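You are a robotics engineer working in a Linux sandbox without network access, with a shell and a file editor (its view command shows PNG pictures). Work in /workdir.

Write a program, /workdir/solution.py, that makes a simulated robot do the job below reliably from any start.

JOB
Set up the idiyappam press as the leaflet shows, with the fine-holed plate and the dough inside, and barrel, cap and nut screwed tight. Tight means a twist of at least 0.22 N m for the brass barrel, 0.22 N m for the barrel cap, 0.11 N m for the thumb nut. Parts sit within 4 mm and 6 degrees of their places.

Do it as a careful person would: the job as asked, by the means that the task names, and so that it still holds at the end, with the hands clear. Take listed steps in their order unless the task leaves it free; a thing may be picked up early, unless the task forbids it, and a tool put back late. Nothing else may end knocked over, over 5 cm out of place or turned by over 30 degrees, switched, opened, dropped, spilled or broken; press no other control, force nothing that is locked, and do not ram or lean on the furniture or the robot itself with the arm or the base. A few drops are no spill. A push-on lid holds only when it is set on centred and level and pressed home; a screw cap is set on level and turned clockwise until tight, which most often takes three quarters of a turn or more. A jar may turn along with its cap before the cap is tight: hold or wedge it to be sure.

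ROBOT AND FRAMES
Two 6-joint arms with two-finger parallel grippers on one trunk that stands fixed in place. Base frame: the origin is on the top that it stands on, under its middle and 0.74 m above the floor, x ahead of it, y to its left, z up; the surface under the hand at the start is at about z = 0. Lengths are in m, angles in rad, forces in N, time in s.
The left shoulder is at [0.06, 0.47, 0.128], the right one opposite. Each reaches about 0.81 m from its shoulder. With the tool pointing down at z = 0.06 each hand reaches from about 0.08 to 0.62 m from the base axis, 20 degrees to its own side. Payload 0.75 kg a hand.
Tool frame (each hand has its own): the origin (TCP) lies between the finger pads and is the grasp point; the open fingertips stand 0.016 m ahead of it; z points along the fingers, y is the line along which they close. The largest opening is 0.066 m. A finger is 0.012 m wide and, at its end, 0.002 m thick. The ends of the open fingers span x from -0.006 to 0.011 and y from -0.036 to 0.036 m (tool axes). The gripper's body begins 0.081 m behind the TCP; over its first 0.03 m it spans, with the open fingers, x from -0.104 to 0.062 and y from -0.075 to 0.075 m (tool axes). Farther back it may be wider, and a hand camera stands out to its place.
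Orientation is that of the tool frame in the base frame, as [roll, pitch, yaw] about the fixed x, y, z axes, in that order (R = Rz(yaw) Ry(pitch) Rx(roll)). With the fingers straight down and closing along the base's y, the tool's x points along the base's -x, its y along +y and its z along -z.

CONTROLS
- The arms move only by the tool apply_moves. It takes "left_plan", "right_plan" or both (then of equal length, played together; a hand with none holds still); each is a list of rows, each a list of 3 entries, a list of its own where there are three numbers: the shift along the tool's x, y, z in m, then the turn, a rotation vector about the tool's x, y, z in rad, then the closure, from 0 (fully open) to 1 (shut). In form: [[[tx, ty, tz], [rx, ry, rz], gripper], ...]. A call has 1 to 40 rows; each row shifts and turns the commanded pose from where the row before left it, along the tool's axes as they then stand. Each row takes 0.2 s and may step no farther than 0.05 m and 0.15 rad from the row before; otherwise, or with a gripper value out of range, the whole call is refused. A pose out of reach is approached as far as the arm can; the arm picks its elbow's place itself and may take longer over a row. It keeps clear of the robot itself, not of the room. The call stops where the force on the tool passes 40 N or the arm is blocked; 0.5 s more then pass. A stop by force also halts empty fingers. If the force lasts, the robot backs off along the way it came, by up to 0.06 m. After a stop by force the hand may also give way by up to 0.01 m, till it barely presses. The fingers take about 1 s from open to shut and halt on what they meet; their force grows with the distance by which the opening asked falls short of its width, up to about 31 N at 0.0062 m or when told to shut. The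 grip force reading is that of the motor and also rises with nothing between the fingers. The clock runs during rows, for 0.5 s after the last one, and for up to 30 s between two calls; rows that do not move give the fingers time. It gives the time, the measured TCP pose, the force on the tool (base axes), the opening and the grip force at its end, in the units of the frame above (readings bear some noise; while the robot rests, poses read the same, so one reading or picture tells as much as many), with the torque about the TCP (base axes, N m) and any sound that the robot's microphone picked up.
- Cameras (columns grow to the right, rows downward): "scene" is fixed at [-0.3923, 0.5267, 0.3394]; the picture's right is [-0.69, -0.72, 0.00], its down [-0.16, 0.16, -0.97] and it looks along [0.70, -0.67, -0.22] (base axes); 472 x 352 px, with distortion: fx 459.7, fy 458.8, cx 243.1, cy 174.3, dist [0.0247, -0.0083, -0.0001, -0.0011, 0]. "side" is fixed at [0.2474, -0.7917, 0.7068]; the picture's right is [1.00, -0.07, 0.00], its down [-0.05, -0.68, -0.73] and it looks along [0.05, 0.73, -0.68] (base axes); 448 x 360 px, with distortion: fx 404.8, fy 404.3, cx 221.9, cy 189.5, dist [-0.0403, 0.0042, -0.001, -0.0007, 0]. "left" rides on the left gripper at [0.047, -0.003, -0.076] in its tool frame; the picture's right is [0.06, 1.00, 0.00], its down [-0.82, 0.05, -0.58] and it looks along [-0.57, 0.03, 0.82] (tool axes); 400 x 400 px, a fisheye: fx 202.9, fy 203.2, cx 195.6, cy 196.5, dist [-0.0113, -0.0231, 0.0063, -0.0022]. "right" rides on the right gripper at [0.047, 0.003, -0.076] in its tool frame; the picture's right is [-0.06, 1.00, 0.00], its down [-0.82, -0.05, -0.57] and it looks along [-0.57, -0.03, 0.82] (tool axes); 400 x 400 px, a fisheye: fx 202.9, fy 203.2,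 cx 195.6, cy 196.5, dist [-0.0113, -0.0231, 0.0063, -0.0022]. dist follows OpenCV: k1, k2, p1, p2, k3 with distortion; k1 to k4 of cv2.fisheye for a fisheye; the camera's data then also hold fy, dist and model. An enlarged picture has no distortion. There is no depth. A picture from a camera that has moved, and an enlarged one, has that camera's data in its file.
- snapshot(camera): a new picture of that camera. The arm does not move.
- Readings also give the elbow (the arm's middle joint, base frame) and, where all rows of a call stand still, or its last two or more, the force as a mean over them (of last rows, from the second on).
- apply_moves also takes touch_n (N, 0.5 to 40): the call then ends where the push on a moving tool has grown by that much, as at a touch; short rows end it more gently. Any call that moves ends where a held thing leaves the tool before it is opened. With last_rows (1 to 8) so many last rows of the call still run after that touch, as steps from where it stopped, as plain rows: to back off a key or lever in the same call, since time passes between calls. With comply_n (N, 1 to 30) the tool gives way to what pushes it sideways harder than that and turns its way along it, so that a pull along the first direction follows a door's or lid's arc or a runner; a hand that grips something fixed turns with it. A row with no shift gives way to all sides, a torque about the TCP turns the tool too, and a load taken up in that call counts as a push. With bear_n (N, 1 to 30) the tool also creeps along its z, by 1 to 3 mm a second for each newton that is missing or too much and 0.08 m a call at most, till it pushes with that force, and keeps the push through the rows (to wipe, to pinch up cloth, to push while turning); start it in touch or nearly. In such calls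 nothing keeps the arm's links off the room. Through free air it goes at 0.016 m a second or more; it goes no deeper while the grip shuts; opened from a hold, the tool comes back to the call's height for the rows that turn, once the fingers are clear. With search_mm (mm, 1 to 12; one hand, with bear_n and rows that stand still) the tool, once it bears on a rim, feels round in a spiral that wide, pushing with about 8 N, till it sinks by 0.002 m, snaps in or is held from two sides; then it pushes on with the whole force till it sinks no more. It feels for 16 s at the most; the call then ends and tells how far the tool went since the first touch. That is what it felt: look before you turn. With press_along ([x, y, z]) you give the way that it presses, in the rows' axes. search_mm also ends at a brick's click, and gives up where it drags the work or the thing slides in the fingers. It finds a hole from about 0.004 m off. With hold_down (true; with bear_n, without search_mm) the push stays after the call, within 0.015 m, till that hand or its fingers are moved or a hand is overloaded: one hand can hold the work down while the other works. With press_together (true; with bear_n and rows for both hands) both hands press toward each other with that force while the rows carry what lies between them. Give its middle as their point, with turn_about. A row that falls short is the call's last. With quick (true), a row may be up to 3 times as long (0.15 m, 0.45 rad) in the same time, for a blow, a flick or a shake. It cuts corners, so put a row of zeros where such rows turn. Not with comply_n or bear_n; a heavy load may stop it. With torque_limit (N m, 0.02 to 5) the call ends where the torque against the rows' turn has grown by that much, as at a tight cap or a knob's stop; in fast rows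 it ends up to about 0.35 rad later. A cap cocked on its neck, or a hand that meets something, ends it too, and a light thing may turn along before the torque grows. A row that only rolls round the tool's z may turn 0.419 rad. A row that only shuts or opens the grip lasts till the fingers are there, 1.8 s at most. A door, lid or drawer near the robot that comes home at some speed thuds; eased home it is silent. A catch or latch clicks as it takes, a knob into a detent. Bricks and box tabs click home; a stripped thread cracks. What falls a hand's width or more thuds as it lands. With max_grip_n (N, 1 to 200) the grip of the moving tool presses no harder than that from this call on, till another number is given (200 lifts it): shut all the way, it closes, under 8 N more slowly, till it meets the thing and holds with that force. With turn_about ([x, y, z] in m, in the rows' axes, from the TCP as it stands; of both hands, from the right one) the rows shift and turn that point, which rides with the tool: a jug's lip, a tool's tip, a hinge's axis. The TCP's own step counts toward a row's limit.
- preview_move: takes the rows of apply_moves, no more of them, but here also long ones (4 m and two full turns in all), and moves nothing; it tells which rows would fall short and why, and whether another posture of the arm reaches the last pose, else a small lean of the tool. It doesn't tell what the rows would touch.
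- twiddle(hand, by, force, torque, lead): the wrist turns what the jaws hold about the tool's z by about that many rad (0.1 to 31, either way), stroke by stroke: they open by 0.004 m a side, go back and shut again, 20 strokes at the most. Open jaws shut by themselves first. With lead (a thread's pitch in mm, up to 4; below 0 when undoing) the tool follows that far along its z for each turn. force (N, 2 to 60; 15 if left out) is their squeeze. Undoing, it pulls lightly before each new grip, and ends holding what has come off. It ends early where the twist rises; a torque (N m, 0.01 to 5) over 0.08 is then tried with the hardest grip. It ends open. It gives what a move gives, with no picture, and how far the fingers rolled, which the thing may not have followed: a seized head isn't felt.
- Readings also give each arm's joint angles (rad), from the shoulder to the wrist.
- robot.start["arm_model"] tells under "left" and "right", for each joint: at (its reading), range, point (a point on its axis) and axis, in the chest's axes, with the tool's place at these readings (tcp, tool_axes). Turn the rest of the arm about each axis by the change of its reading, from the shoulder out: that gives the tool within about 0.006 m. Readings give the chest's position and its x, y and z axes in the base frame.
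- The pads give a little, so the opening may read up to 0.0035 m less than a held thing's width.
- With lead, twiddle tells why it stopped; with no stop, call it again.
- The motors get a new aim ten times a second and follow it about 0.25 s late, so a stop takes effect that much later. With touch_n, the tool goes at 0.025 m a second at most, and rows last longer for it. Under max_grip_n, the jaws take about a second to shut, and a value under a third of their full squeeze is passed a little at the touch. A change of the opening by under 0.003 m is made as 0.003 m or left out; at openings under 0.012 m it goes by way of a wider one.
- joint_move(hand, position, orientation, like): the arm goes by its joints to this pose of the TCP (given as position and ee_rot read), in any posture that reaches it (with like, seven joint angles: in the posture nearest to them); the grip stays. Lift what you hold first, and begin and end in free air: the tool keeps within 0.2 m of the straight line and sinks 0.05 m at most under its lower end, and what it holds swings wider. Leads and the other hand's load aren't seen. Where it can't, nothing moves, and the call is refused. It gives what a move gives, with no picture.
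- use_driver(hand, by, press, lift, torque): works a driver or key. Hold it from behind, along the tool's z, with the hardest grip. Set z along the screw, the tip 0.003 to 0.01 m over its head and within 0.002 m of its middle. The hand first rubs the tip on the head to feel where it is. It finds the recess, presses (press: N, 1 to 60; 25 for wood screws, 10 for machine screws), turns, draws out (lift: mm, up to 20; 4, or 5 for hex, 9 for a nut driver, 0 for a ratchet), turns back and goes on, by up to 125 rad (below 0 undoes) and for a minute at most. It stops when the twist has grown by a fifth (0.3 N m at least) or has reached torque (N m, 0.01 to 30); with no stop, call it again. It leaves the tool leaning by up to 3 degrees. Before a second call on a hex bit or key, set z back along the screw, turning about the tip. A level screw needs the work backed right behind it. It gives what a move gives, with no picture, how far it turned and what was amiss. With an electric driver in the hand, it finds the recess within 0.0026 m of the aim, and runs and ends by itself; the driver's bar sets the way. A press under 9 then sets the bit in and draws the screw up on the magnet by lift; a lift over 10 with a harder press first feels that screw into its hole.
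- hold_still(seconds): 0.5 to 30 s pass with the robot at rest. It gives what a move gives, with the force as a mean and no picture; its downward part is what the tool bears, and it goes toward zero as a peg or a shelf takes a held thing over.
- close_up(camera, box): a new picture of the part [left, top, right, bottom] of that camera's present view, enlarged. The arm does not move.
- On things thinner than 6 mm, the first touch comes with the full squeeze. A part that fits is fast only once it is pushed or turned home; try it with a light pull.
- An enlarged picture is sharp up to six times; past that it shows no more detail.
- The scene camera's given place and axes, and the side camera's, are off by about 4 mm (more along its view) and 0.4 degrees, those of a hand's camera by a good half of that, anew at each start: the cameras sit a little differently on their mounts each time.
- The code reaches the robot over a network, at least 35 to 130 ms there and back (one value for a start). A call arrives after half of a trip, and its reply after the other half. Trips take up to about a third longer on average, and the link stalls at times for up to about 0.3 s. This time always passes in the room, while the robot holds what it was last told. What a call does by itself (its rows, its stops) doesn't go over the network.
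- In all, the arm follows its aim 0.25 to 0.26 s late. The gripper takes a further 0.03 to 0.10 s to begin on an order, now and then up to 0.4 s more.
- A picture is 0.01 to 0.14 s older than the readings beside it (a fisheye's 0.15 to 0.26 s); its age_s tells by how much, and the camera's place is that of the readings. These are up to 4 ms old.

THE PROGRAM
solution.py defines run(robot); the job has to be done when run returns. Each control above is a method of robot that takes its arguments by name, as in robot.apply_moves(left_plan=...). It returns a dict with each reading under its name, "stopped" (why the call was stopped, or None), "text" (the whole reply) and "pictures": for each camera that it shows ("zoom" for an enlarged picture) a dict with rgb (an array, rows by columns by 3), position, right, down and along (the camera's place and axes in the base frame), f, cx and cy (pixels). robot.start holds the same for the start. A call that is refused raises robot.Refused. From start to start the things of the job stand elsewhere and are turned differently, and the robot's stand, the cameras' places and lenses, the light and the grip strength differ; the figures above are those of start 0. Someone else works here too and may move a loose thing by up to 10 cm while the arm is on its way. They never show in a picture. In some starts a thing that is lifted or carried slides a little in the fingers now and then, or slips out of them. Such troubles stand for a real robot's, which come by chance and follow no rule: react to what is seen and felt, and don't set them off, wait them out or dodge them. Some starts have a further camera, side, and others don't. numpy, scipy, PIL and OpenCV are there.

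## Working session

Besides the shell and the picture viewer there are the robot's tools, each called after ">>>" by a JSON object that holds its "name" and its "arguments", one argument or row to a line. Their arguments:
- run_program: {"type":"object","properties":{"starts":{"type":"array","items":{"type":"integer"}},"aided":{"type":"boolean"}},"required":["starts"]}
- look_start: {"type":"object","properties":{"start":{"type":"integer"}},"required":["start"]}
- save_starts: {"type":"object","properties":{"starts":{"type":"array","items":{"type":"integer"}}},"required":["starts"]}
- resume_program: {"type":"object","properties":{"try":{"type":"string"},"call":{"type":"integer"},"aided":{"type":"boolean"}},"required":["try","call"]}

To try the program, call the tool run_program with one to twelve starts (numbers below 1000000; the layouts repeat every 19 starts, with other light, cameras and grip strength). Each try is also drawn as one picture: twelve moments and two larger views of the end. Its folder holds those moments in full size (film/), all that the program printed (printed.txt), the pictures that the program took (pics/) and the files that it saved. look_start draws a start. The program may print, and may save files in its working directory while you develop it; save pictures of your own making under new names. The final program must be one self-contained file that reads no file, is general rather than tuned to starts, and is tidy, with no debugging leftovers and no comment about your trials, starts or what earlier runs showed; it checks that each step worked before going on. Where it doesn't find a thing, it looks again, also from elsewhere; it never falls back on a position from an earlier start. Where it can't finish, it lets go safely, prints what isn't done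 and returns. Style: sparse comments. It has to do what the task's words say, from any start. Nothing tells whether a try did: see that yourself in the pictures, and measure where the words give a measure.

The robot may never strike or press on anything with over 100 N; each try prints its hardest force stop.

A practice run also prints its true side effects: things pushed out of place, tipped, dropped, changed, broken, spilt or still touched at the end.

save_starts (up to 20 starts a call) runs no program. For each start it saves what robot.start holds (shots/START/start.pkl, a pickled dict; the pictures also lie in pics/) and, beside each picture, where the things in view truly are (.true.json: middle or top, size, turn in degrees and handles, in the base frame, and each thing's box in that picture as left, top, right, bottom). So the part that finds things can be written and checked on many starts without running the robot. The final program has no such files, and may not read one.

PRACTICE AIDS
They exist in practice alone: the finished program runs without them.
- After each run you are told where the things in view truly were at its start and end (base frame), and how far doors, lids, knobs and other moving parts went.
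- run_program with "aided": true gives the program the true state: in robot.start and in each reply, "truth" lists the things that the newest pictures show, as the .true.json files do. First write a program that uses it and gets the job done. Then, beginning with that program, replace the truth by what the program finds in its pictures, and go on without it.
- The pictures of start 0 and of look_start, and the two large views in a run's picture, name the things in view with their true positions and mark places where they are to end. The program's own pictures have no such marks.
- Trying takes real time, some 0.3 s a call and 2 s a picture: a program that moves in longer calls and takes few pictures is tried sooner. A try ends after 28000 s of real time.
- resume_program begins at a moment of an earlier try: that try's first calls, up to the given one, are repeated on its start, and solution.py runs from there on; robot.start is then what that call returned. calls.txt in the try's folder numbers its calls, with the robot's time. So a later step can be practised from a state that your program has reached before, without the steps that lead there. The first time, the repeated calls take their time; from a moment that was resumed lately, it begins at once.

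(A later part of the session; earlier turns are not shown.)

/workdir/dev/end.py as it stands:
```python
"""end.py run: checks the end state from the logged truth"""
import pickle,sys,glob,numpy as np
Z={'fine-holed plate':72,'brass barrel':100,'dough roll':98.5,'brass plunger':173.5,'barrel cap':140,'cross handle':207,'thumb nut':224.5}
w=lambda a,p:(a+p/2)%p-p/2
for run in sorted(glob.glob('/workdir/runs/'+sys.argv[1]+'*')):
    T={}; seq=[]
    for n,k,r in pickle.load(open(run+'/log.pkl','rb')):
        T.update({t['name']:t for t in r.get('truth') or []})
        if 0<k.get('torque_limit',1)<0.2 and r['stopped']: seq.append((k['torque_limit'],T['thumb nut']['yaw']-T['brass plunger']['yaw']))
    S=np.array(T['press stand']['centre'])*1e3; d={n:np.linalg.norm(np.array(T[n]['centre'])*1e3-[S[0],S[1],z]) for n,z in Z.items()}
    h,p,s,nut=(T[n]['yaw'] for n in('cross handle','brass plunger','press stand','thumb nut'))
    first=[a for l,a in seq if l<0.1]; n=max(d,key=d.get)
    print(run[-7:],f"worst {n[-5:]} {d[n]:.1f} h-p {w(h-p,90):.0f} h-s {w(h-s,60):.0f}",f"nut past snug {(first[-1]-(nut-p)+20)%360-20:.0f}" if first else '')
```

>>> {"name": "run_program", "arguments": {
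  "starts": [58,60,62,65,67,53,72,56,44,45,49,50],
  "aided": true
}}

```text
start 58: the program ran to its end; ended at 995 s after 654 calls; force stops 0; side effects: none; picture: runs/055_start58/film.png
truly, at the start (base frame, m): press stand middle [0.233, 0.105, 0.036], turned -73.0 degrees; fine-holed plate middle [0.404, 0.346, 0.026], turned -96.0 degrees; dough roll middle [0.285, 0.378, 0.027], turned -96.0 degrees; brass plunger middle [0.461, 0.099, 0.053], turned -152.0 degrees; cross handle middle [0.54, -0.328, 0.008], turned 70.0 degrees; brass barrel middle [0.514, 0.313, 0.029], turned 51.0 degrees; barrel cap middle [0.239, -0.411, 0.012], turned -152.0 degrees; thumb nut middle [0.289, -0.076, 0.01], turned 165.0 degrees; slotted plate middle [0.396, 0.266, 0.026], turned -66.0 degrees; leaflet middle [0.625, -0.017, 0.133], turned -95.0 degrees; plate rest middle [0.404, 0.346, 0.011], turned -96.0 degrees; steel saucer middle [0.285, 0.378, 0.006], turned -96.0 degrees; star plate middle [0.412, 0.426, 0.026], turned -96.0 degrees
truly, at the end (base frame, m): press stand middle [0.232, 0.105, 0.036], turned -74.0 degrees; fine-holed plate middle [0.232, 0.105, 0.072], turned -61.0 degrees; dough roll middle [0.233, 0.105, 0.097], turned -134.0 degrees; brass plunger middle [0.232, 0.105, 0.171], turned -73.0 degrees; cross handle middle [0.232, 0.105, 0.204], turned -74.0 degrees; brass barrel middle [0.232, 0.105, 0.1], turned -134.0 degrees; barrel cap middle [0.232, 0.105, 0.14], turned 0.0 degrees; thumb nut middle [0.232, 0.105, 0.222], turned -75.0 degrees; star plate middle [0.412, 0.426, 0.026], turned -96.0 degrees; steel saucer middle [0.285, 0.378, 0.006], turned -96.0 degrees; plate rest middle [0.404, 0.346,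 0.011], turned -96.0 degrees; slotted plate middle [0.396, 0.266, 0.026], turned -66.0 degrees; steel canister middle [0.69, 0.62, 0.068], turned -76.0 degrees
left to do: [] calls 654 t 994 cpu 99

start 60: the program ran to its end; ended at 1013 s after 671 calls; force stops 0; side effects: none; picture: runs/055_start60/film.png
truly, at the start (base frame, m): press stand middle [0.181, 0.004, 0.036], turned 160.0 degrees; fine-holed plate middle [0.307, 0.287, 0.026], turned -88.0 degrees; dough roll middle [0.16, 0.316, 0.027], turned -105.0 degrees; brass plunger middle [0.048, -0.143, 0.053], turned 7.0 degrees; cross handle middle [0.183, -0.249, 0.008], turned 179.0 degrees; brass barrel middle [0.361, 0.04, 0.029], turned -73.0 degrees; barrel cap middle [0.454, -0.296, 0.012], turned 75.0 degrees; thumb nut middle [0.129, -0.158, 0.01], turned -92.0 degrees; slotted plate middle [0.31, 0.207, 0.026], turned -58.0 degrees; leaflet middle [0.563, 0.057, 0.133], turned -90.0 degrees; plate rest middle [0.307, 0.287, 0.011], turned -88.0 degrees; star plate middle [0.305, 0.367, 0.026], turned -88.0 degrees; steel saucer middle [0.16, 0.316, 0.006], turned -105.0 degrees
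truly, at the end (base frame, m): press stand middle [0.195, 0.015, 0.036], turned 160.0 degrees; fine-holed plate middle [0.195, 0.014, 0.072], turned -150.0 degrees; dough roll middle [0.196, 0.015, 0.097], turned -27.0 degrees; brass plunger middle [0.195, 0.015, 0.171], turned 101.0 degrees; cross handle middle [0.195, 0.014, 0.205], turned -80.0 degrees; brass barrel middle [0.195, 0.015, 0.1], turned 136.0 degrees; barrel cap middle [0.195, 0.015, 0.14], turned 43.0 degrees; thumb nut middle [0.195, 0.014, 0.222], turned -155.0 degrees; star plate middle [0.305, 0.367, 0.026], turned -88.0 degrees; plate rest middle [0.307, 0.287, 0.011], turned -88.0 degrees; steel saucer middle [0.16, 0.316, 0.006], turned -105.0 degrees; steel canister middle [0.59, 0.62, 0.068], turned -76.0 degrees; slotted plate middle [0.31, 0.207, 0.026], turned -58.0 degrees
left to do: [] calls 671 t 1013 cpu 103

start 62: the program ran to its end; ended at 1146 s after 736 calls; force stops 0; side effects: none; picture: runs/055_start62/film.png
truly, at the start (base frame, m): press stand middle [0.188, 0.008, 0.036], turned 114.0 degrees; fine-holed plate middle [0.35, 0.253, 0.026], turned -92.0 degrees; dough roll middle [0.074, 0.281, 0.027], turned -120.0 degrees; brass plunger middle [0.206, -0.243, 0.053], turned -116.0 degrees; cross handle middle [0.338, -0.206, 0.008], turned 82.0 degrees; brass barrel middle [0.228, 0.213, 0.029], turned 169.0 degrees; barrel cap middle [0.123, -0.201, 0.012], turned -44.0 degrees; thumb nut middle [0.355, -0.056, 0.01], turned 155.0 degrees; slotted plate middle [0.347, 0.173, 0.026], turned -62.0 degrees; leaflet middle [0.523, -0.031, 0.133], turned -96.0 degrees; plate rest middle [0.35, 0.253, 0.011], turned -92.0 degrees; star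 plate middle [0.353, 0.333, 0.026], turned -92.0 degrees; steel saucer middle [0.074, 0.281, 0.006], turned -120.0 degrees
truly, at the end (base frame, m): press stand middle [0.218, 0.031, 0.036], turned 116.0 degrees; fine-holed plate middle [0.218, 0.031, 0.072], turned -13.0 degrees; dough roll middle [0.217, 0.032, 0.097], turned -86.0 degrees; brass plunger middle [0.218, 0.031, 0.171], turned 22.0 degrees; cross handle middle [0.218, 0.031, 0.204], turned -63.0 degrees; brass barrel middle [0.218, 0.031, 0.1], turned -143.0 degrees; barrel cap middle [0.218, 0.031, 0.14], turned 150.0 degrees; thumb nut middle [0.218, 0.031, 0.222], turned 22.0 degrees; star plate middle [0.353, 0.333, 0.026], turned -92.0 degrees; plate rest middle [0.35, 0.253, 0.011], turned -92.0 degrees; steel canister middle [0.59, 0.62, 0.068], turned -76.0 degrees; steel saucer middle [0.074, 0.281, 0.006], turned -120.0 degrees; slotted plate middle [0.347, 0.173, 0.026], turned -62.0 degrees
Trouble: the handle is not where it was.
left to do: [] calls 736 t 1146 cpu 100

start 65: the program ran to its end; ended at 1112 s after 669 calls; force stops 0; side effects: none; picture: runs/055_start65/film.png
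truly, at the start (base frame, m): press stand middle [0.276, 0.011, 0.036], turned -102.0 degrees; fine-holed plate middle [0.406, 0.279, 0.026], turned -93.0 degrees; dough roll middle [0.265, 0.39, 0.027], turned -75.0 degrees; brass plunger middle [0.425, -0.114, 0.053], turned -34.0 degrees; cross handle middle [0.212, -0.331, 0.008], turned -32.0 degrees; brass barrel middle [0.162, 0.207, 0.029], turned 140.0 degrees; barrel cap middle [0.221, -0.139, 0.012], turned -87.0 degrees; thumb nut middle [0.361, -0.242, 0.01], turned 86.0 degrees; slotted plate middle [0.401, 0.199, 0.026], turned -63.0 degrees; plate rest middle [0.406, 0.279, 0.011], turned -93.0 degrees; star plate middle [0.41, 0.359, 0.026], turned -93.0 degrees; leaflet middle [0.615, 0.096, 0.133], turned -94.0 degrees; steel saucer middle [0.265, 0.39, 0.006], turned -75.0 degrees
truly, at the end (base frame, m): press stand middle [0.235, 0.053, 0.036], turned -101.0 degrees; fine-holed plate middle [0.235, 0.053, 0.072], turned -74.0 degrees; dough roll middle [0.234, 0.052, 0.098], turned -61.0 degrees; brass plunger middle [0.234, 0.053, 0.173], turned -41.0 degrees; cross handle middle [0.234, 0.053, 0.207], turned -42.0 degrees; brass barrel middle [0.235, 0.053, 0.1], turned -140.0 degrees; barrel cap middle [0.235, 0.053, 0.14], turned -26.0 degrees; thumb nut middle [0.234, 0.053, 0.224], turned -127.0 degrees; steel saucer middle [0.265, 0.39, 0.006], turned -75.0 degrees; star plate middle [0.41, 0.359, 0.026], turned -93.0 degrees; plate rest middle [0.406, 0.279, 0.011], turned -93.0 degrees; slotted plate middle [0.401, 0.199, 0.026], turned -63.0 degrees; steel canister middle [0.69, 0.62, 0.068], turned -76.0 degrees
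Trouble: the stand is not where it was.
left to do: [] calls 669 t 1112 cpu 120

start 67: the program ran to its end; ended at 1057 s after 637 calls; force stops 0; side effects: none; picture: runs/055_start67/film.png
truly, at the start (base frame, m): press stand middle [0.229, -0.106, 0.036], turned -178.0 degrees; fine-holed plate middle [0.279, 0.178, 0.026], turned -90.0 degrees; dough roll middle [0.059, 0.225, 0.027], turned -61.0 degrees; brass plunger middle [0.035, -0.298, 0.053], turned 178.0 degrees; cross handle middle [0.217, -0.359, 0.008], turned -175.0 degrees; brass barrel middle [0.11, 0.077, 0.029], turned -167.0 degrees; barrel cap middle [0.074, -0.127, 0.012], turned 30.0 degrees; thumb nut middle [0.261, -0.271, 0.01], turned 148.0 degrees; steel canister middle [0.54, 0.52, 0.068], turned -76.0 degrees; star plate middle [0.279, 0.258, 0.026], turned -90.0 degrees; plate rest middle [0.279, 0.178, 0.011], turned -90.0 degrees; leaflet middle [0.467, -0.009, 0.133], turned -93.0 degrees; slotted plate middle [0.278, 0.098, 0.026], turned -60.0 degrees
truly, at the end (base frame, m): press stand middle [0.228, -0.105, 0.036], turned -178.0 degrees; fine-holed plate middle [0.228, -0.105, 0.072], turned -45.0 degrees; dough roll middle [0.23, -0.106, 0.098], turned 18.0 degrees; brass plunger middle [0.228, -0.106, 0.173], turned 61.0 degrees; cross handle middle [0.229, -0.106, 0.207], turned -118.0 degrees; brass barrel middle [0.228, -0.105, 0.1], turned -126.0 degrees; barrel cap middle [0.228, -0.105, 0.14], turned 124.0 degrees; thumb nut middle [0.228, -0.106, 0.224], turned -6.0 degrees; steel canister middle [0.54, 0.52, 0.068], turned -76.0 degrees; star plate middle [0.279, 0.258, 0.026], turned -90.0 degrees; plate rest middle [0.279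, 0.178, 0.011], turned -90.0 degrees; steel saucer middle [0.059, 0.225, 0.006], turned -61.0 degrees
left to do: [] calls 637 t 1057 cpu 95

start 53: the program ran to its end; ended at 998 s after 562 calls; force stops 0; side effects: none; picture: runs/055_start53/film.png
truly, at the start (base frame, m): press stand middle [0.186, -0.031, 0.036], turned 105.0 degrees; fine-holed plate middle [0.292, 0.232, 0.026], turned -105.0 degrees; dough roll middle [0.102, 0.309, 0.027], turned -110.0 degrees; brass plunger middle [0.185, -0.215, 0.053], turned 27.0 degrees; cross handle middle [0.258, -0.302, 0.008], turned 99.0 degrees; brass barrel middle [0.124, 0.122, 0.029], turned -6.0 degrees; barrel cap middle [0.08, -0.259, 0.012], turned -73.0 degrees; thumb nut middle [-0.005, -0.356, 0.01], turned 56.0 degrees; steel canister middle [0.54, 0.57, 0.068], turned -76.0 degrees; star plate middle [0.313, 0.309, 0.026], turned -105.0 degrees; leaflet middle [0.495, -0.085, 0.133], turned -92.0 degrees; plate rest middle [0.292, 0.232, 0.011], turned -105.0 degrees; slotted plate middle [0.272, 0.154, 0.026], turned -75.0 degrees; steel saucer middle [0.102, 0.309, 0.006], turned -110.0 degrees
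truly, at the end (base frame, m): press stand middle [0.186, -0.031, 0.036], turned 105.0 degrees; fine-holed plate middle [0.187, -0.031, 0.072], turned -15.0 degrees; dough roll middle [0.186, -0.029, 0.099], turned -31.0 degrees; brass plunger middle [0.187, -0.03, 0.173], turned 59.0 degrees; cross handle middle [0.186, -0.03, 0.207], turned 150.0 degrees; brass barrel middle [0.186, -0.031, 0.1], turned -135.0 degrees; barrel cap middle [0.186, -0.031, 0.14], turned -43.0 degrees; thumb nut middle [-0.001, -0.354, 0.01], turned 57.0 degrees; star plate middle [0.313, 0.309, 0.026], turned -105.0 degrees; steel canister middle [0.54, 0.57, 0.068], turned -76.0 degrees; plate rest middle [0.292, 0.232, 0.011], turned -105.0 degrees; steel saucer middle [0.102, 0.309, 0.006], turned -110.0 degrees; slotted plate middle [0.272, 0.154, 0.026], turned -75.0 degrees
Trouble: the right arm was stopped on its way.
Trouble: the right arm was stopped on its way.
Trouble: the right arm was stopped on its way.
Trouble: the right arm was stopped on its way.
Trouble: the right arm was stopped on its way.
left to do: ['nut'] calls 562 t 998 cpu 159

start 72: the program ran to its end; ended at 1035 s after 572 calls; force stops 0; side effects: none; picture: runs/055_start72/film.png
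truly, at the start (base frame, m): press stand middle [0.186, -0.031, 0.036], turned 105.0 degrees; fine-holed plate middle [0.292, 0.232, 0.026], turned -105.0 degrees; dough roll middle [0.102, 0.309, 0.027], turned -110.0 degrees; brass plunger middle [0.185, -0.215, 0.053], turned 27.0 degrees; cross handle middle [0.258, -0.302, 0.008], turned 99.0 degrees; brass barrel middle [0.124, 0.122, 0.029], turned -6.0 degrees; barrel cap middle [0.08, -0.259, 0.012], turned -73.0 degrees; thumb nut middle [-0.005, -0.356, 0.01], turned 56.0 degrees; slotted plate middle [0.272, 0.154, 0.026], turned -75.0 degrees; leaflet middle [0.495, -0.085, 0.133], turned -92.0 degrees; plate rest middle [0.292, 0.232, 0.011], turned -105.0 degrees; star plate middle [0.313, 0.309, 0.026], turned -105.0 degrees; steel saucer middle [0.102, 0.309, 0.006], turned -110.0 degrees
truly, at the end (base frame, m): press stand middle [0.186, -0.03, 0.036], turned 104.0 degrees; fine-holed plate middle [0.186, -0.03, 0.072], turned 15.0 degrees; dough roll middle [0.186, -0.03, 0.099], turned -27.0 degrees; brass plunger middle [0.187, -0.03, 0.173], turned 59.0 degrees; cross handle middle [0.186, -0.03, 0.207], turned 150.0 degrees; brass barrel middle [0.186, -0.03, 0.1], turned -133.0 degrees; barrel cap middle [0.186, -0.03, 0.14], turned -54.0 degrees; thumb nut middle [0.002, -0.352, 0.01], turned 58.0 degrees; star plate middle [0.313, 0.309, 0.026], turned -105.0 degrees; steel canister middle [0.54, 0.57, 0.068], turned -76.0 degrees; plate rest middle [0.292, 0.232, 0.011], turned -105.0 degrees; steel saucer middle [0.102, 0.309, 0.006], turned -110.0 degrees; slotted plate middle [0.272, 0.154, 0.026], turned -75.0 degrees
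Trouble: the right arm was stopped on its way.
Trouble: the right arm was stopped on its way.
Trouble: the right arm was stopped on its way.
Trouble: the right arm was stopped on its way.
Trouble: the right arm was stopped on its way.
left to do: ['nut'] calls 572 t 1034 cpu 163

start 56: the program ran to its end; ended at 1160 s after 719 calls; force stops 0; side effects: none; picture: runs/055_start56/film.png
truly, at the start (base frame, m): press stand middle [0.39, -0.024, 0.036], turned -55.0 degrees; fine-holed plate middle [0.434, 0.298, 0.026], turned -89.0 degrees; dough roll middle [0.276, 0.32, 0.027], turned -111.0 degrees; brass plunger middle [0.158, -0.037, 0.053], turned 67.0 degrees; cross handle middle [0.395, -0.316, 0.008], turned 89.0 degrees; brass barrel middle [0.261, 0.197, 0.029], turned -164.0 degrees; barrel cap middle [0.192, -0.242, 0.012], turned 115.0 degrees; thumb nut middle [0.467, -0.172, 0.01], turned -89.0 degrees; slotted plate middle [0.435, 0.218, 0.026], turned -59.0 degrees; leaflet middle [0.641, -0.019, 0.133], turned -86.0 degrees; plate rest middle [0.434, 0.298, 0.011], turned -89.0 degrees; steel saucer middle [0.276, 0.32, 0.006], turned -111.0 degrees; star plate middle [0.432, 0.378, 0.026], turned -89.0 degrees
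truly, at the end (base frame, m): press stand middle [0.29, 0.048, 0.036], turned -50.0 degrees; fine-holed plate middle [0.291, 0.048, 0.072], turned -46.0 degrees; dough roll middle [0.292, 0.049, 0.097], turned -48.0 degrees; brass plunger middle [0.29, 0.049, 0.171], turned 40.0 degrees; cross handle middle [0.29, 0.049, 0.205], turned 129.0 degrees; brass barrel middle [0.29, 0.048, 0.1], turned -125.0 degrees; barrel cap middle [0.29, 0.048, 0.14], turned -130.0 degrees; thumb nut middle [0.29, 0.049, 0.222], turned -83.0 degrees; star plate middle [0.432, 0.378, 0.026], turned -89.0 degrees; steel saucer middle [0.276, 0.32, 0.006], turned -111.0 degrees; plate rest middle [0.434, 0.298, 0.011], turned -89.0 degrees; slotted plate middle [0.435, 0.218, 0.026], turned -59.0 degrees
Trouble: the stand is not where it was.
left to do: [] calls 719 t 1160 cpu 143

start 44: the program ran to its end; ended at 1265 s after 723 calls; force stops 0; side effects: none; picture: runs/055_start44/film.png
truly, at the start (base frame, m): press stand middle [0.223, -0.086, 0.036], turned 87.0 degrees; fine-holed plate middle [0.299, 0.144, 0.026], turned -90.0 degrees; dough roll middle [0.075, 0.196, 0.027], turned -117.0 degrees; brass plunger middle [0.138, -0.225, 0.053], turned -68.0 degrees; cross handle middle [0.363, -0.087, 0.008], turned 94.0 degrees; brass barrel middle [0.149, 0.047, 0.029], turned -1.0 degrees; barrel cap middle [0.195, -0.331, 0.012], turned -96.0 degrees; thumb nut middle [0.384, -0.345, 0.01], turned -144.0 degrees; slotted plate middle [0.298, 0.064, 0.026], turned -60.0 degrees; plate rest middle [0.299, 0.144, 0.011], turned -90.0 degrees; star plate middle [0.299, 0.224, 0.026], turned -90.0 degrees; leaflet middle [0.541, -0.122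, 0.133], turned -85.0 degrees; steel saucer middle [0.075, 0.196, 0.006], turned -117.0 degrees
truly, at the end (base frame, m): press stand middle [0.223, -0.086, 0.036], turned 87.0 degrees; fine-holed plate middle [0.223, -0.085, 0.072], turned 86.0 degrees; dough roll middle [0.222, -0.086, 0.097], turned -40.0 degrees; brass plunger middle [0.223, -0.087, 0.171], turned -56.0 degrees; cross handle middle [0.223, -0.086, 0.204], turned 35.0 degrees; brass barrel middle [0.223, -0.086, 0.1], turned 132.0 degrees; barrel cap middle [0.223, -0.086, 0.14], turned 4.0 degrees; thumb nut middle [0.223, -0.087, 0.222], turned -179.0 degrees; steel canister middle [0.59, 0.47, 0.068], turned -76.0 degrees; star plate middle [0.299, 0.224, 0.026], turned -90.0 degrees; plate rest middle [0.299, 0.144, 0.011], turned -90.0 degrees; steel saucer middle [0.075, 0.196, 0.006], turned -117.0 degrees
Trouble: the barrel is not seen between the fingers.
Trouble: the barrel is not seen between the fingers.
left to do: [] calls 723 t 1265 cpu 150

start 45: the program ran to its end; ended at 1077 s after 672 calls; force stops 0; side effects: none; picture: runs/055_start45/film.png
truly, at the start (base frame, m): press stand middle [0.159, -0.055, 0.036], turned -97.0 degrees; fine-holed plate middle [0.319, 0.229, 0.026], turned -90.0 degrees; dough roll middle [0.175, 0.282, 0.027], turned -60.0 degrees; brass plunger middle [0.226, -0.235, 0.053], turned -1.0 degrees; cross handle middle [0.315, -0.368, 0.008], turned -18.0 degrees; brass barrel middle [0.166, 0.106, 0.029], turned 108.0 degrees; barrel cap middle [0.12, -0.225, 0.012], turned -154.0 degrees; thumb nut middle [0.301, 0.024, 0.01], turned -8.0 degrees; steel canister middle [0.59, 0.52, 0.068], turned -76.0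 degrees; star plate middle [0.32, 0.309, 0.026], turned -90.0 degrees; plate rest middle [0.319, 0.229, 0.011], turned -90.0 degrees; leaflet middle [0.53, -0.175, 0.133], turned -95.0 degrees; steel saucer middle [0.175, 0.282, 0.006], turned -60.0 degrees; slotted plate middle [0.319, 0.149, 0.026], turned -60.0 degrees
truly, at the end (base frame, m): press stand middle [0.193, -0.128, 0.036], turned -98.0 degrees; fine-holed plate middle [0.194, -0.128, 0.072], turned 74.0 degrees; dough roll middle [0.194, -0.13, 0.097], turned 59.0 degrees; brass plunger middle [0.194, -0.129, 0.171], turned 81.0 degrees; cross handle middle [0.194, -0.129, 0.204], turned 82.0 degrees; brass barrel middle [0.193, -0.128, 0.1], turned -128.0 degrees; barrel cap middle [0.193, -0.128, 0.14], turned -152.0 degrees; thumb nut middle [0.194, -0.129, 0.222], turned -134.0 degrees; star plate middle [0.32, 0.309, 0.026], turned -90.0 degrees; steel canister middle [0.59, 0.52, 0.068], turned -76.0 degrees; steel saucer middle [0.175, 0.282, 0.006], turned -60.0 degrees; plate rest middle [0.319, 0.229, 0.011], turned -90.0 degrees; slotted plate middle [0.319, 0.149, 0.026], turned -60.0 degrees; leaflet middle [0.53, -0.175, 0.133], turned -95.0 degrees
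Trouble: the stand is not where it was.
left to do: [] calls 672 t 1077 cpu 92

start 49: the program ran to its end; ended at 962 s after 647 calls; force stops 0; side effects: none; picture: runs/055_start49/film.png
truly, at the start (base frame, m): press stand middle [0.199, 0.04, 0.036], turned -77.0 degrees; fine-holed plate middle [0.354, 0.24, 0.026], turned -94.0 degrees; dough roll middle [0.159, 0.341, 0.027], turned -84.0 degrees; brass plunger middle [0.143, -0.321, 0.053], turned -7.0 degrees; cross handle middle [0.334, -0.183, 0.008], turned -3.0 degrees; brass barrel middle [0.229, 0.203, 0.029], turned 162.0 degrees; barrel cap middle [0.153, -0.124, 0.012], turned 37.0 degrees; thumb nut middle [0.23, -0.13, 0.01], turned -14.0 degrees; slotted plate middle [0.348, 0.161, 0.026], turned -64.0 degrees; plate rest middle [0.354, 0.24, 0.011], turned -94.0 degrees; star plate middle [0.359, 0.32, 0.026], turned -94.0 degrees; leaflet middle [0.524, 0.072, 0.133], turned -84.0 degrees; steel saucer middle [0.159, 0.341, 0.006], turned -84.0 degrees
truly, at the end (base frame, m): press stand middle [0.2, 0.041, 0.036], turned -77.0 degrees; fine-holed plate middle [0.2, 0.04, 0.072], turned -75.0 degrees; dough roll middle [0.201, 0.04, 0.098], turned 3.0 degrees; brass plunger middle [0.199, 0.041, 0.173], turned 104.0 degrees; cross handle middle [0.2, 0.041, 0.207], turned -77.0 degrees; brass barrel middle [0.2, 0.041, 0.1], turned -129.0 degrees; barrel cap middle [0.2, 0.041, 0.14], turned 164.0 degrees; thumb nut middle [0.199, 0.041, 0.224], turned 83.0 degrees; star plate middle [0.359, 0.32, 0.026], turned -94.0 degrees; steel saucer middle [0.159, 0.341, 0.006], turned -84.0 degrees; plate rest middle [0.354, 0.24, 0.011], turned -94.0 degrees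; slotted plate middle [0.348, 0.161, 0.026], turned -64.0 degrees
left to do: [] calls 647 t 962 cpu 85

start 50: the program ran to its end; ended at 791 s after 326 calls; force stops 0; side effects: none; picture: runs/055_start50/film.png
truly, at the start (base frame, m): press stand middle [0.258, -0.102, 0.036], turned 91.0 degrees; fine-holed plate middle [0.327, 0.137, 0.026], turned -86.0 degrees; dough roll middle [0.081, 0.272, 0.027], turned -108.0 degrees; brass plunger middle [0.191, -0.254, 0.053], turned -81.0 degrees; cross handle middle [0.331, -0.227, 0.008], turned 175.0 degrees; brass barrel middle [0.181, 0.082, 0.029], turned 9.0 degrees; barrel cap middle [0.36, -0.338, 0.012], turned 41.0 degrees; thumb nut middle [0.098, -0.281, 0.01], turned -91.0 degrees; slotted plate middle [0.333, 0.058, 0.026], turned -56.0 degrees; plate rest middle [0.327, 0.137, 0.011], turned -86.0 degrees; star plate middle [0.321, 0.217, 0.026], turned -86.0 degrees; leaflet middle [0.534, -0.151, 0.133], turned -87.0 degrees; steel saucer middle [0.081, 0.272, 0.006], turned -108.0 degrees
truly, at the end (base frame, m): press stand middle [0.258, -0.102, 0.036], turned 91.0 degrees; fine-holed plate middle [0.259, -0.101, 0.072], turned -29.0 degrees; dough roll middle [0.081, 0.272, 0.027], turned -108.0 degrees; brass plunger middle [0.191, -0.254, 0.053], turned -81.0 degrees; cross handle middle [0.331, -0.227, 0.008], turned 175.0 degrees; brass barrel middle [0.231, 0.081, 0.029], turned 73.0 degrees; barrel cap middle [0.36, -0.338, 0.012], turned 41.0 degrees; thumb nut middle [0.098, -0.281, 0.01], turned -91.0 degrees; steel canister middle [0.59, 0.52, 0.068], turned -76.0 degrees; star plate middle [0.321, 0.217, 0.026], turned -86.0 degrees; steel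 saucer middle [0.081, 0.272, 0.006], turned -108.0 degrees; plate rest middle [0.327, 0.137, 0.011], turned -86.0 degrees; leaflet middle [0.534, -0.151, 0.133], turned -87.0 degrees
Trouble: the barrel is not seen between the fingers.
Trouble: the barrel is not seen between the fingers.
Trouble: the barrel is not seen between the fingers.
Trouble: the barrel is not seen between the fingers.
Trouble: the barrel is not seen between the fingers.
left to do: ['barrel', 'dough', 'plunger', 'cap', 'handle', 'nut'] calls 326 t 791 cpu 140
```

```bash
cd /workdir && python3 dev/lg.py 055 | sed 's/5.2 5.2 5.2/3x/g' | tr -d '\n' | sed 's/# /\n# /g' | cut -c1-1500; echo; python3 dev/end.py 055
```

```text
# 055_start44h0 h61  61 fine: l15  86 barr: l60 lowq@104(barr 0.22) X@104<the barrel is not seen between the fingers> RECOVER@104 lowq@108(barr 0.19) lowq@112(barr 0.23) lowq@140(barr 0.32) lowq@140(barr 0.32)  140 barr: l60 lowq@157(barr 0.28) X@157<the barrel is not seen between the fingers> RECOVER@157 lowq@161(barr 0.25) lowq@194(barr 0.30) lowq@194(barr 0.31)  194 barr: r60 3x 0.4T 0.1T lowq@287(stan 0.57)  288 doug: l30  324 plun: r0  357 cap:: r0 W@381(2.7>-0.3 at 224) 3x 0.3T 0.1T  467 hand: r0 lowq@499(plun 0.59)  500 nut:: r0 3x 3x 5.2 1.4T 0.0T 1.3T 0.1T | end  720 1256 
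# 055_start45h0 h61  61 fine: lowq@67(stan 0.09) X@67<the stand is not where it was> RECOVER@67 h0 h61  92 fine: l15  117 barr: l60 3x 0.3T 0.1T  206 doug: l30 W@235(3.3>-0.7 at 121)  242 plun: r0  276 cap:: r15 [320 -230 0]L0 r0 3x 0.3T 0.1T  401 hand: r0  436 nut:: r15 W@460(2.9>-0.7 at 224) W@462(2.6>1.4 at 222) 3x 3x 5.2 1.6T 0.1T 1.4T 0.1T | end  669 1068 
# 055_start49h0 h61  61 fine: l0  87 barr: l105 [220 176 34]L97 l60 3x 0.1T 0.2T  192 doug: l0  226 plun: r15  260 cap:: r15 [350 0 0]L0 l0 W@309(3.3>-0.9 at 190) 3x 0.2T 0.1T  385 hand: r0 [330 10 0]L0 l0  442 nut:: r15 3x 3x 5.2 1.5T 0.1T 1.3T 0.2T | end  644  955 
# 055_start50h0 h61  61 fine: l15  86 barr: l60 lowq@102(barr 0.16) X@102<the barrel is not seen between the fingers> RECOVER@102 lowq@106(barr 0.11) lowq@110(barr 0.40) lowq@138(barr 0.30)  138 barr: l60 lowq@156(barr 0.17) X@156<the barrel is not seen between the fingers> RECOVER@156 lowq@160(barr 0.15) lowq@192(barr 0.28) lowq@192(barr 0.30)  192 barr: l60 lowq@209(barr 0.33) X@209<the barrel is not seen between the fingers> RECOVER@209 lowq@213(barr 0.32) lowq@245(barr 0.29) lowq@245(barr 0.31)  245 barr: l60 lowq@262(barr 0.21) X@262<the barrel is not seen between the fingers> RECOVER@262 lowq@265(barr 0.17) lowq@297(barr 0.27) lowq@297(barr 0.30)  297 barr: l60 lowq@315(barr 0.11) X@315<the barrel is not seen between the fingers> lowq@319(barr 0.14) | end  323  782 
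# 055_start53h1 h61  61 fine: l15  87 barr: l60 3xT 0.1T  174 doug: l15  210 plun: r0 W@234(3.2>-0.9 at 134)  243 cap:: r15 [190 -180 0]L0 r0 W@286(3.1>-0.2 at 212) 3x 0.3T 0.1T  374 hand: r0  407 nut:: hop none !@413<right hand out of reach, approached as far as the arm can: row 2 (row 2: the arm would meet the robot's body; > X@413<the right arm was stopped on its way> RECOVER@413  445 nut:: hop none !@454<right hand out of reach, approached as far as the arm can: row 5 (row 5: the arm would meet the robot's body; > X@454<the right arm was stopped on its way> RECOVER@454  482 nut:: hop none !@490<right hand out of reach, approached as far as the arm can: row 2 (row 2: the arm would meet the robot's body; > X@490<the right arm was stopped on its way> RECOVER@490  518 nut:: hop none !@526<right hand out of reach, approached as far as the arm can: row 2 (row 2: the arm would meet the robot's body; > X@526<the right arm was stopped on its way> RECOVER@526  554 nut:: hop none !@558<right hand out of reach, approached as far as the arm can: row 6 (row 6: the arm would meet the robot's body; > X@558<the right arm was stopped on its way> | end  558  989 
# 055_start56h0 h61  62 fine: lowq@68(stan 0.09) X@68<the stand is not where it was> RECOVER@68 h0 h61  93 fine: l0  143 barr: l90 [310 176 34]L97 l60 3x 0.3T 0.1T  253 doug: l0 W@273(2.6>-0.1 at 143) W@278(2.9>0.7 at 138) W@282(2.8>0.4 at 127)  291 plun: r15  326 cap:: r30 [440 90 0]L0 l0 3x 0.1T 0.1T  447 hand: r0 [230 -70 0]L0 l0 lowq@482(stan 0.59) lowq@502(stan 0.59)  504 nut:: r30 3x 3x 5.2 1.6T 0.1T 1.3T 0.2T lowq@715(stan 0.58) | end  716 1152 
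# 055_start58h0 h61  61 fine: l0  88 barr: l60 3x 0.4T 0.4T  188 doug: l0 W@214(2.5>0.1 at 134)  225 plun: l0  256 cap:: r0 [220 -40 0]L0 l0 3xT 0.1T  373 hand: r0 [340 -10 0]L0 l0  430 nut:: r30 3x 3x 5.2 1.6T 0.1T 1.2T 0.3T | end  651  987 
# 055_start60h0 h61  61 fine: l0  105 barr: r45 3x 0.3T 0.1T  202 doug: l0  235 plun: r30  270 cap:: r0 [370 0 0]L0 l0 W@324(3.6>-1.4 at 177) 3x 0.1T 0.1T  398 hand: r0 [330 0 0]L0 l0  452 nut:: r15 3x 3x 5.2 1.6T 0.1T 1.1T 0.1T | end  668 1005 
# 055_start62h0 h61  61 fine: l0  111 barr: l90 [170 180 34]L97 l60 3x 0.4T 0.1T  215 doug: l15  250 plun: r15  284 cap:: r15 [370 20 0]L0 l0 3x 0.4T 0.1T  408 hand: r0 [340 -10 0]L0 l0 lowq@430(hand 0.36) X@430<the handle is not where it was> RECOVER@430 lowq@457(hand 0.26) lowq@457(hand 0.22) lowq@457(hand 0.23) lowq@457(hand 0.23)  457 hand: r0 [340 0 0]L0 l0  511 nut:: r15 3x 3x 5.2 1.7T 0.1T 1.4T 0.2T | end  733 1138 
# 055_start65h0 h61  61 fine: lowq@66(stan 0.12) X@66<the stand is not where it was> RECOVER@66 h2 h61  90 fine: l0  115 barr: l105 [300 254 34]L97 l60 3x 0.4T 0.1T  213 doug: l0  247 plun: r15 W@267(3.6>-2.1 at 145) W@274(4.5>2.4 at 137)  283 cap:: r15 [400 40 0]L0 l0 W@332(2.7>-1.2 at 196) W@346(2.8>-1.5 at 145) 3x 0.2T 0.1T  411 hand: r0 [340 -20 0]L0 l0  466 nut:: r15 3x 3x 5.2 1.5T 0.1T 1.3T 0.1T | end  666 1104 
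# 055_start67h0 h61  85 fine: l15  109 barr: l120 [170 296 34]L97 l60 3x 0.2T 0.2T  218 doug: l30 W@246(3.1>-1.3 at 120)  254 plun: r30  287 cap:: r30 [170 -240 0]L0 r0 3xT 0.2T  396 hand: r0  431 nut:: r0 3x 3x 5.2 1.4T 0.0T 1.3T 0.1T | end  634 1049 
# 055_start72h0 h61  61 fine: l15  88 barr: l60 3x 0.1T 0.1T  186 doug: l15  224 plun: r0  257 cap:: r15 [190 -180 0]L0 r0 3x 0.4T 0.1T  382 hand: r0 W@406(3.0>-0.1 at 226)  419 nut:: hop none !@427<right hand out of reach, approached as far as the arm can: row 2 (row 2: the arm would meet the robot's body; > X@427<the right arm was stopped on its way> RECOVER@427  455 nut:: hop none !@461<right hand out of reach, approached as far as the arm can: row 2 (row 2: the arm would meet the robot's body; > X@461<the right arm was stopped on its way> RECOVER@461  485 nut:: hop none !@494<right hand out of reach, approached as far as the arm can: row 5 (row 5: the arm would meet the robot's body; > X@494<the right arm was stopped on its way> RECOVER@494  530 nut:: hop none !@534<right hand out of reach, approached as far as the arm can: row 7 (row 7: the arm would meet the robot's body; > X@534<the right arm was stopped on its way> RECOVER@534  558 nut:: hop none !@564<right hand out of reach, approached as far as the arm can: row 3 (row 3: the arm would meet the robot's body; > X@564<the right arm was stopped on its way> | end  564 1022 

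start44 worst andle 3.0 h-p 1 h-s 8 nut past snug 67
start45 worst andle 3.3 h-p 1 h-s 0 nut past snug 70
start49 worst  roll 1.5 h-p -1 h-s 0 nut past snug 74
start50 worst  roll 419.9 h-p -14 h-s 24 
start53 worst b nut 430.5 h-p 1 h-s -15 
start56 worst  roll 2.7 h-p -1 h-s -1 nut past snug 72
start58 worst andle 3.0 h-p -1 h-s 0 nut past snug 85
start60 worst b nut 2.7 h-p -1 h-s 0 nut past snug 70
start62 worst andle 3.0 h-p 5 h-s 1 nut past snug 72
start65 worst  roll 1.5 h-p -1 h-s -1 nut past snug 70
start67 worst  roll 2.3 h-p 1 h-s 0 nut past snug 81
start72 worst b nut 428.4 h-p 1 h-s -14 
```

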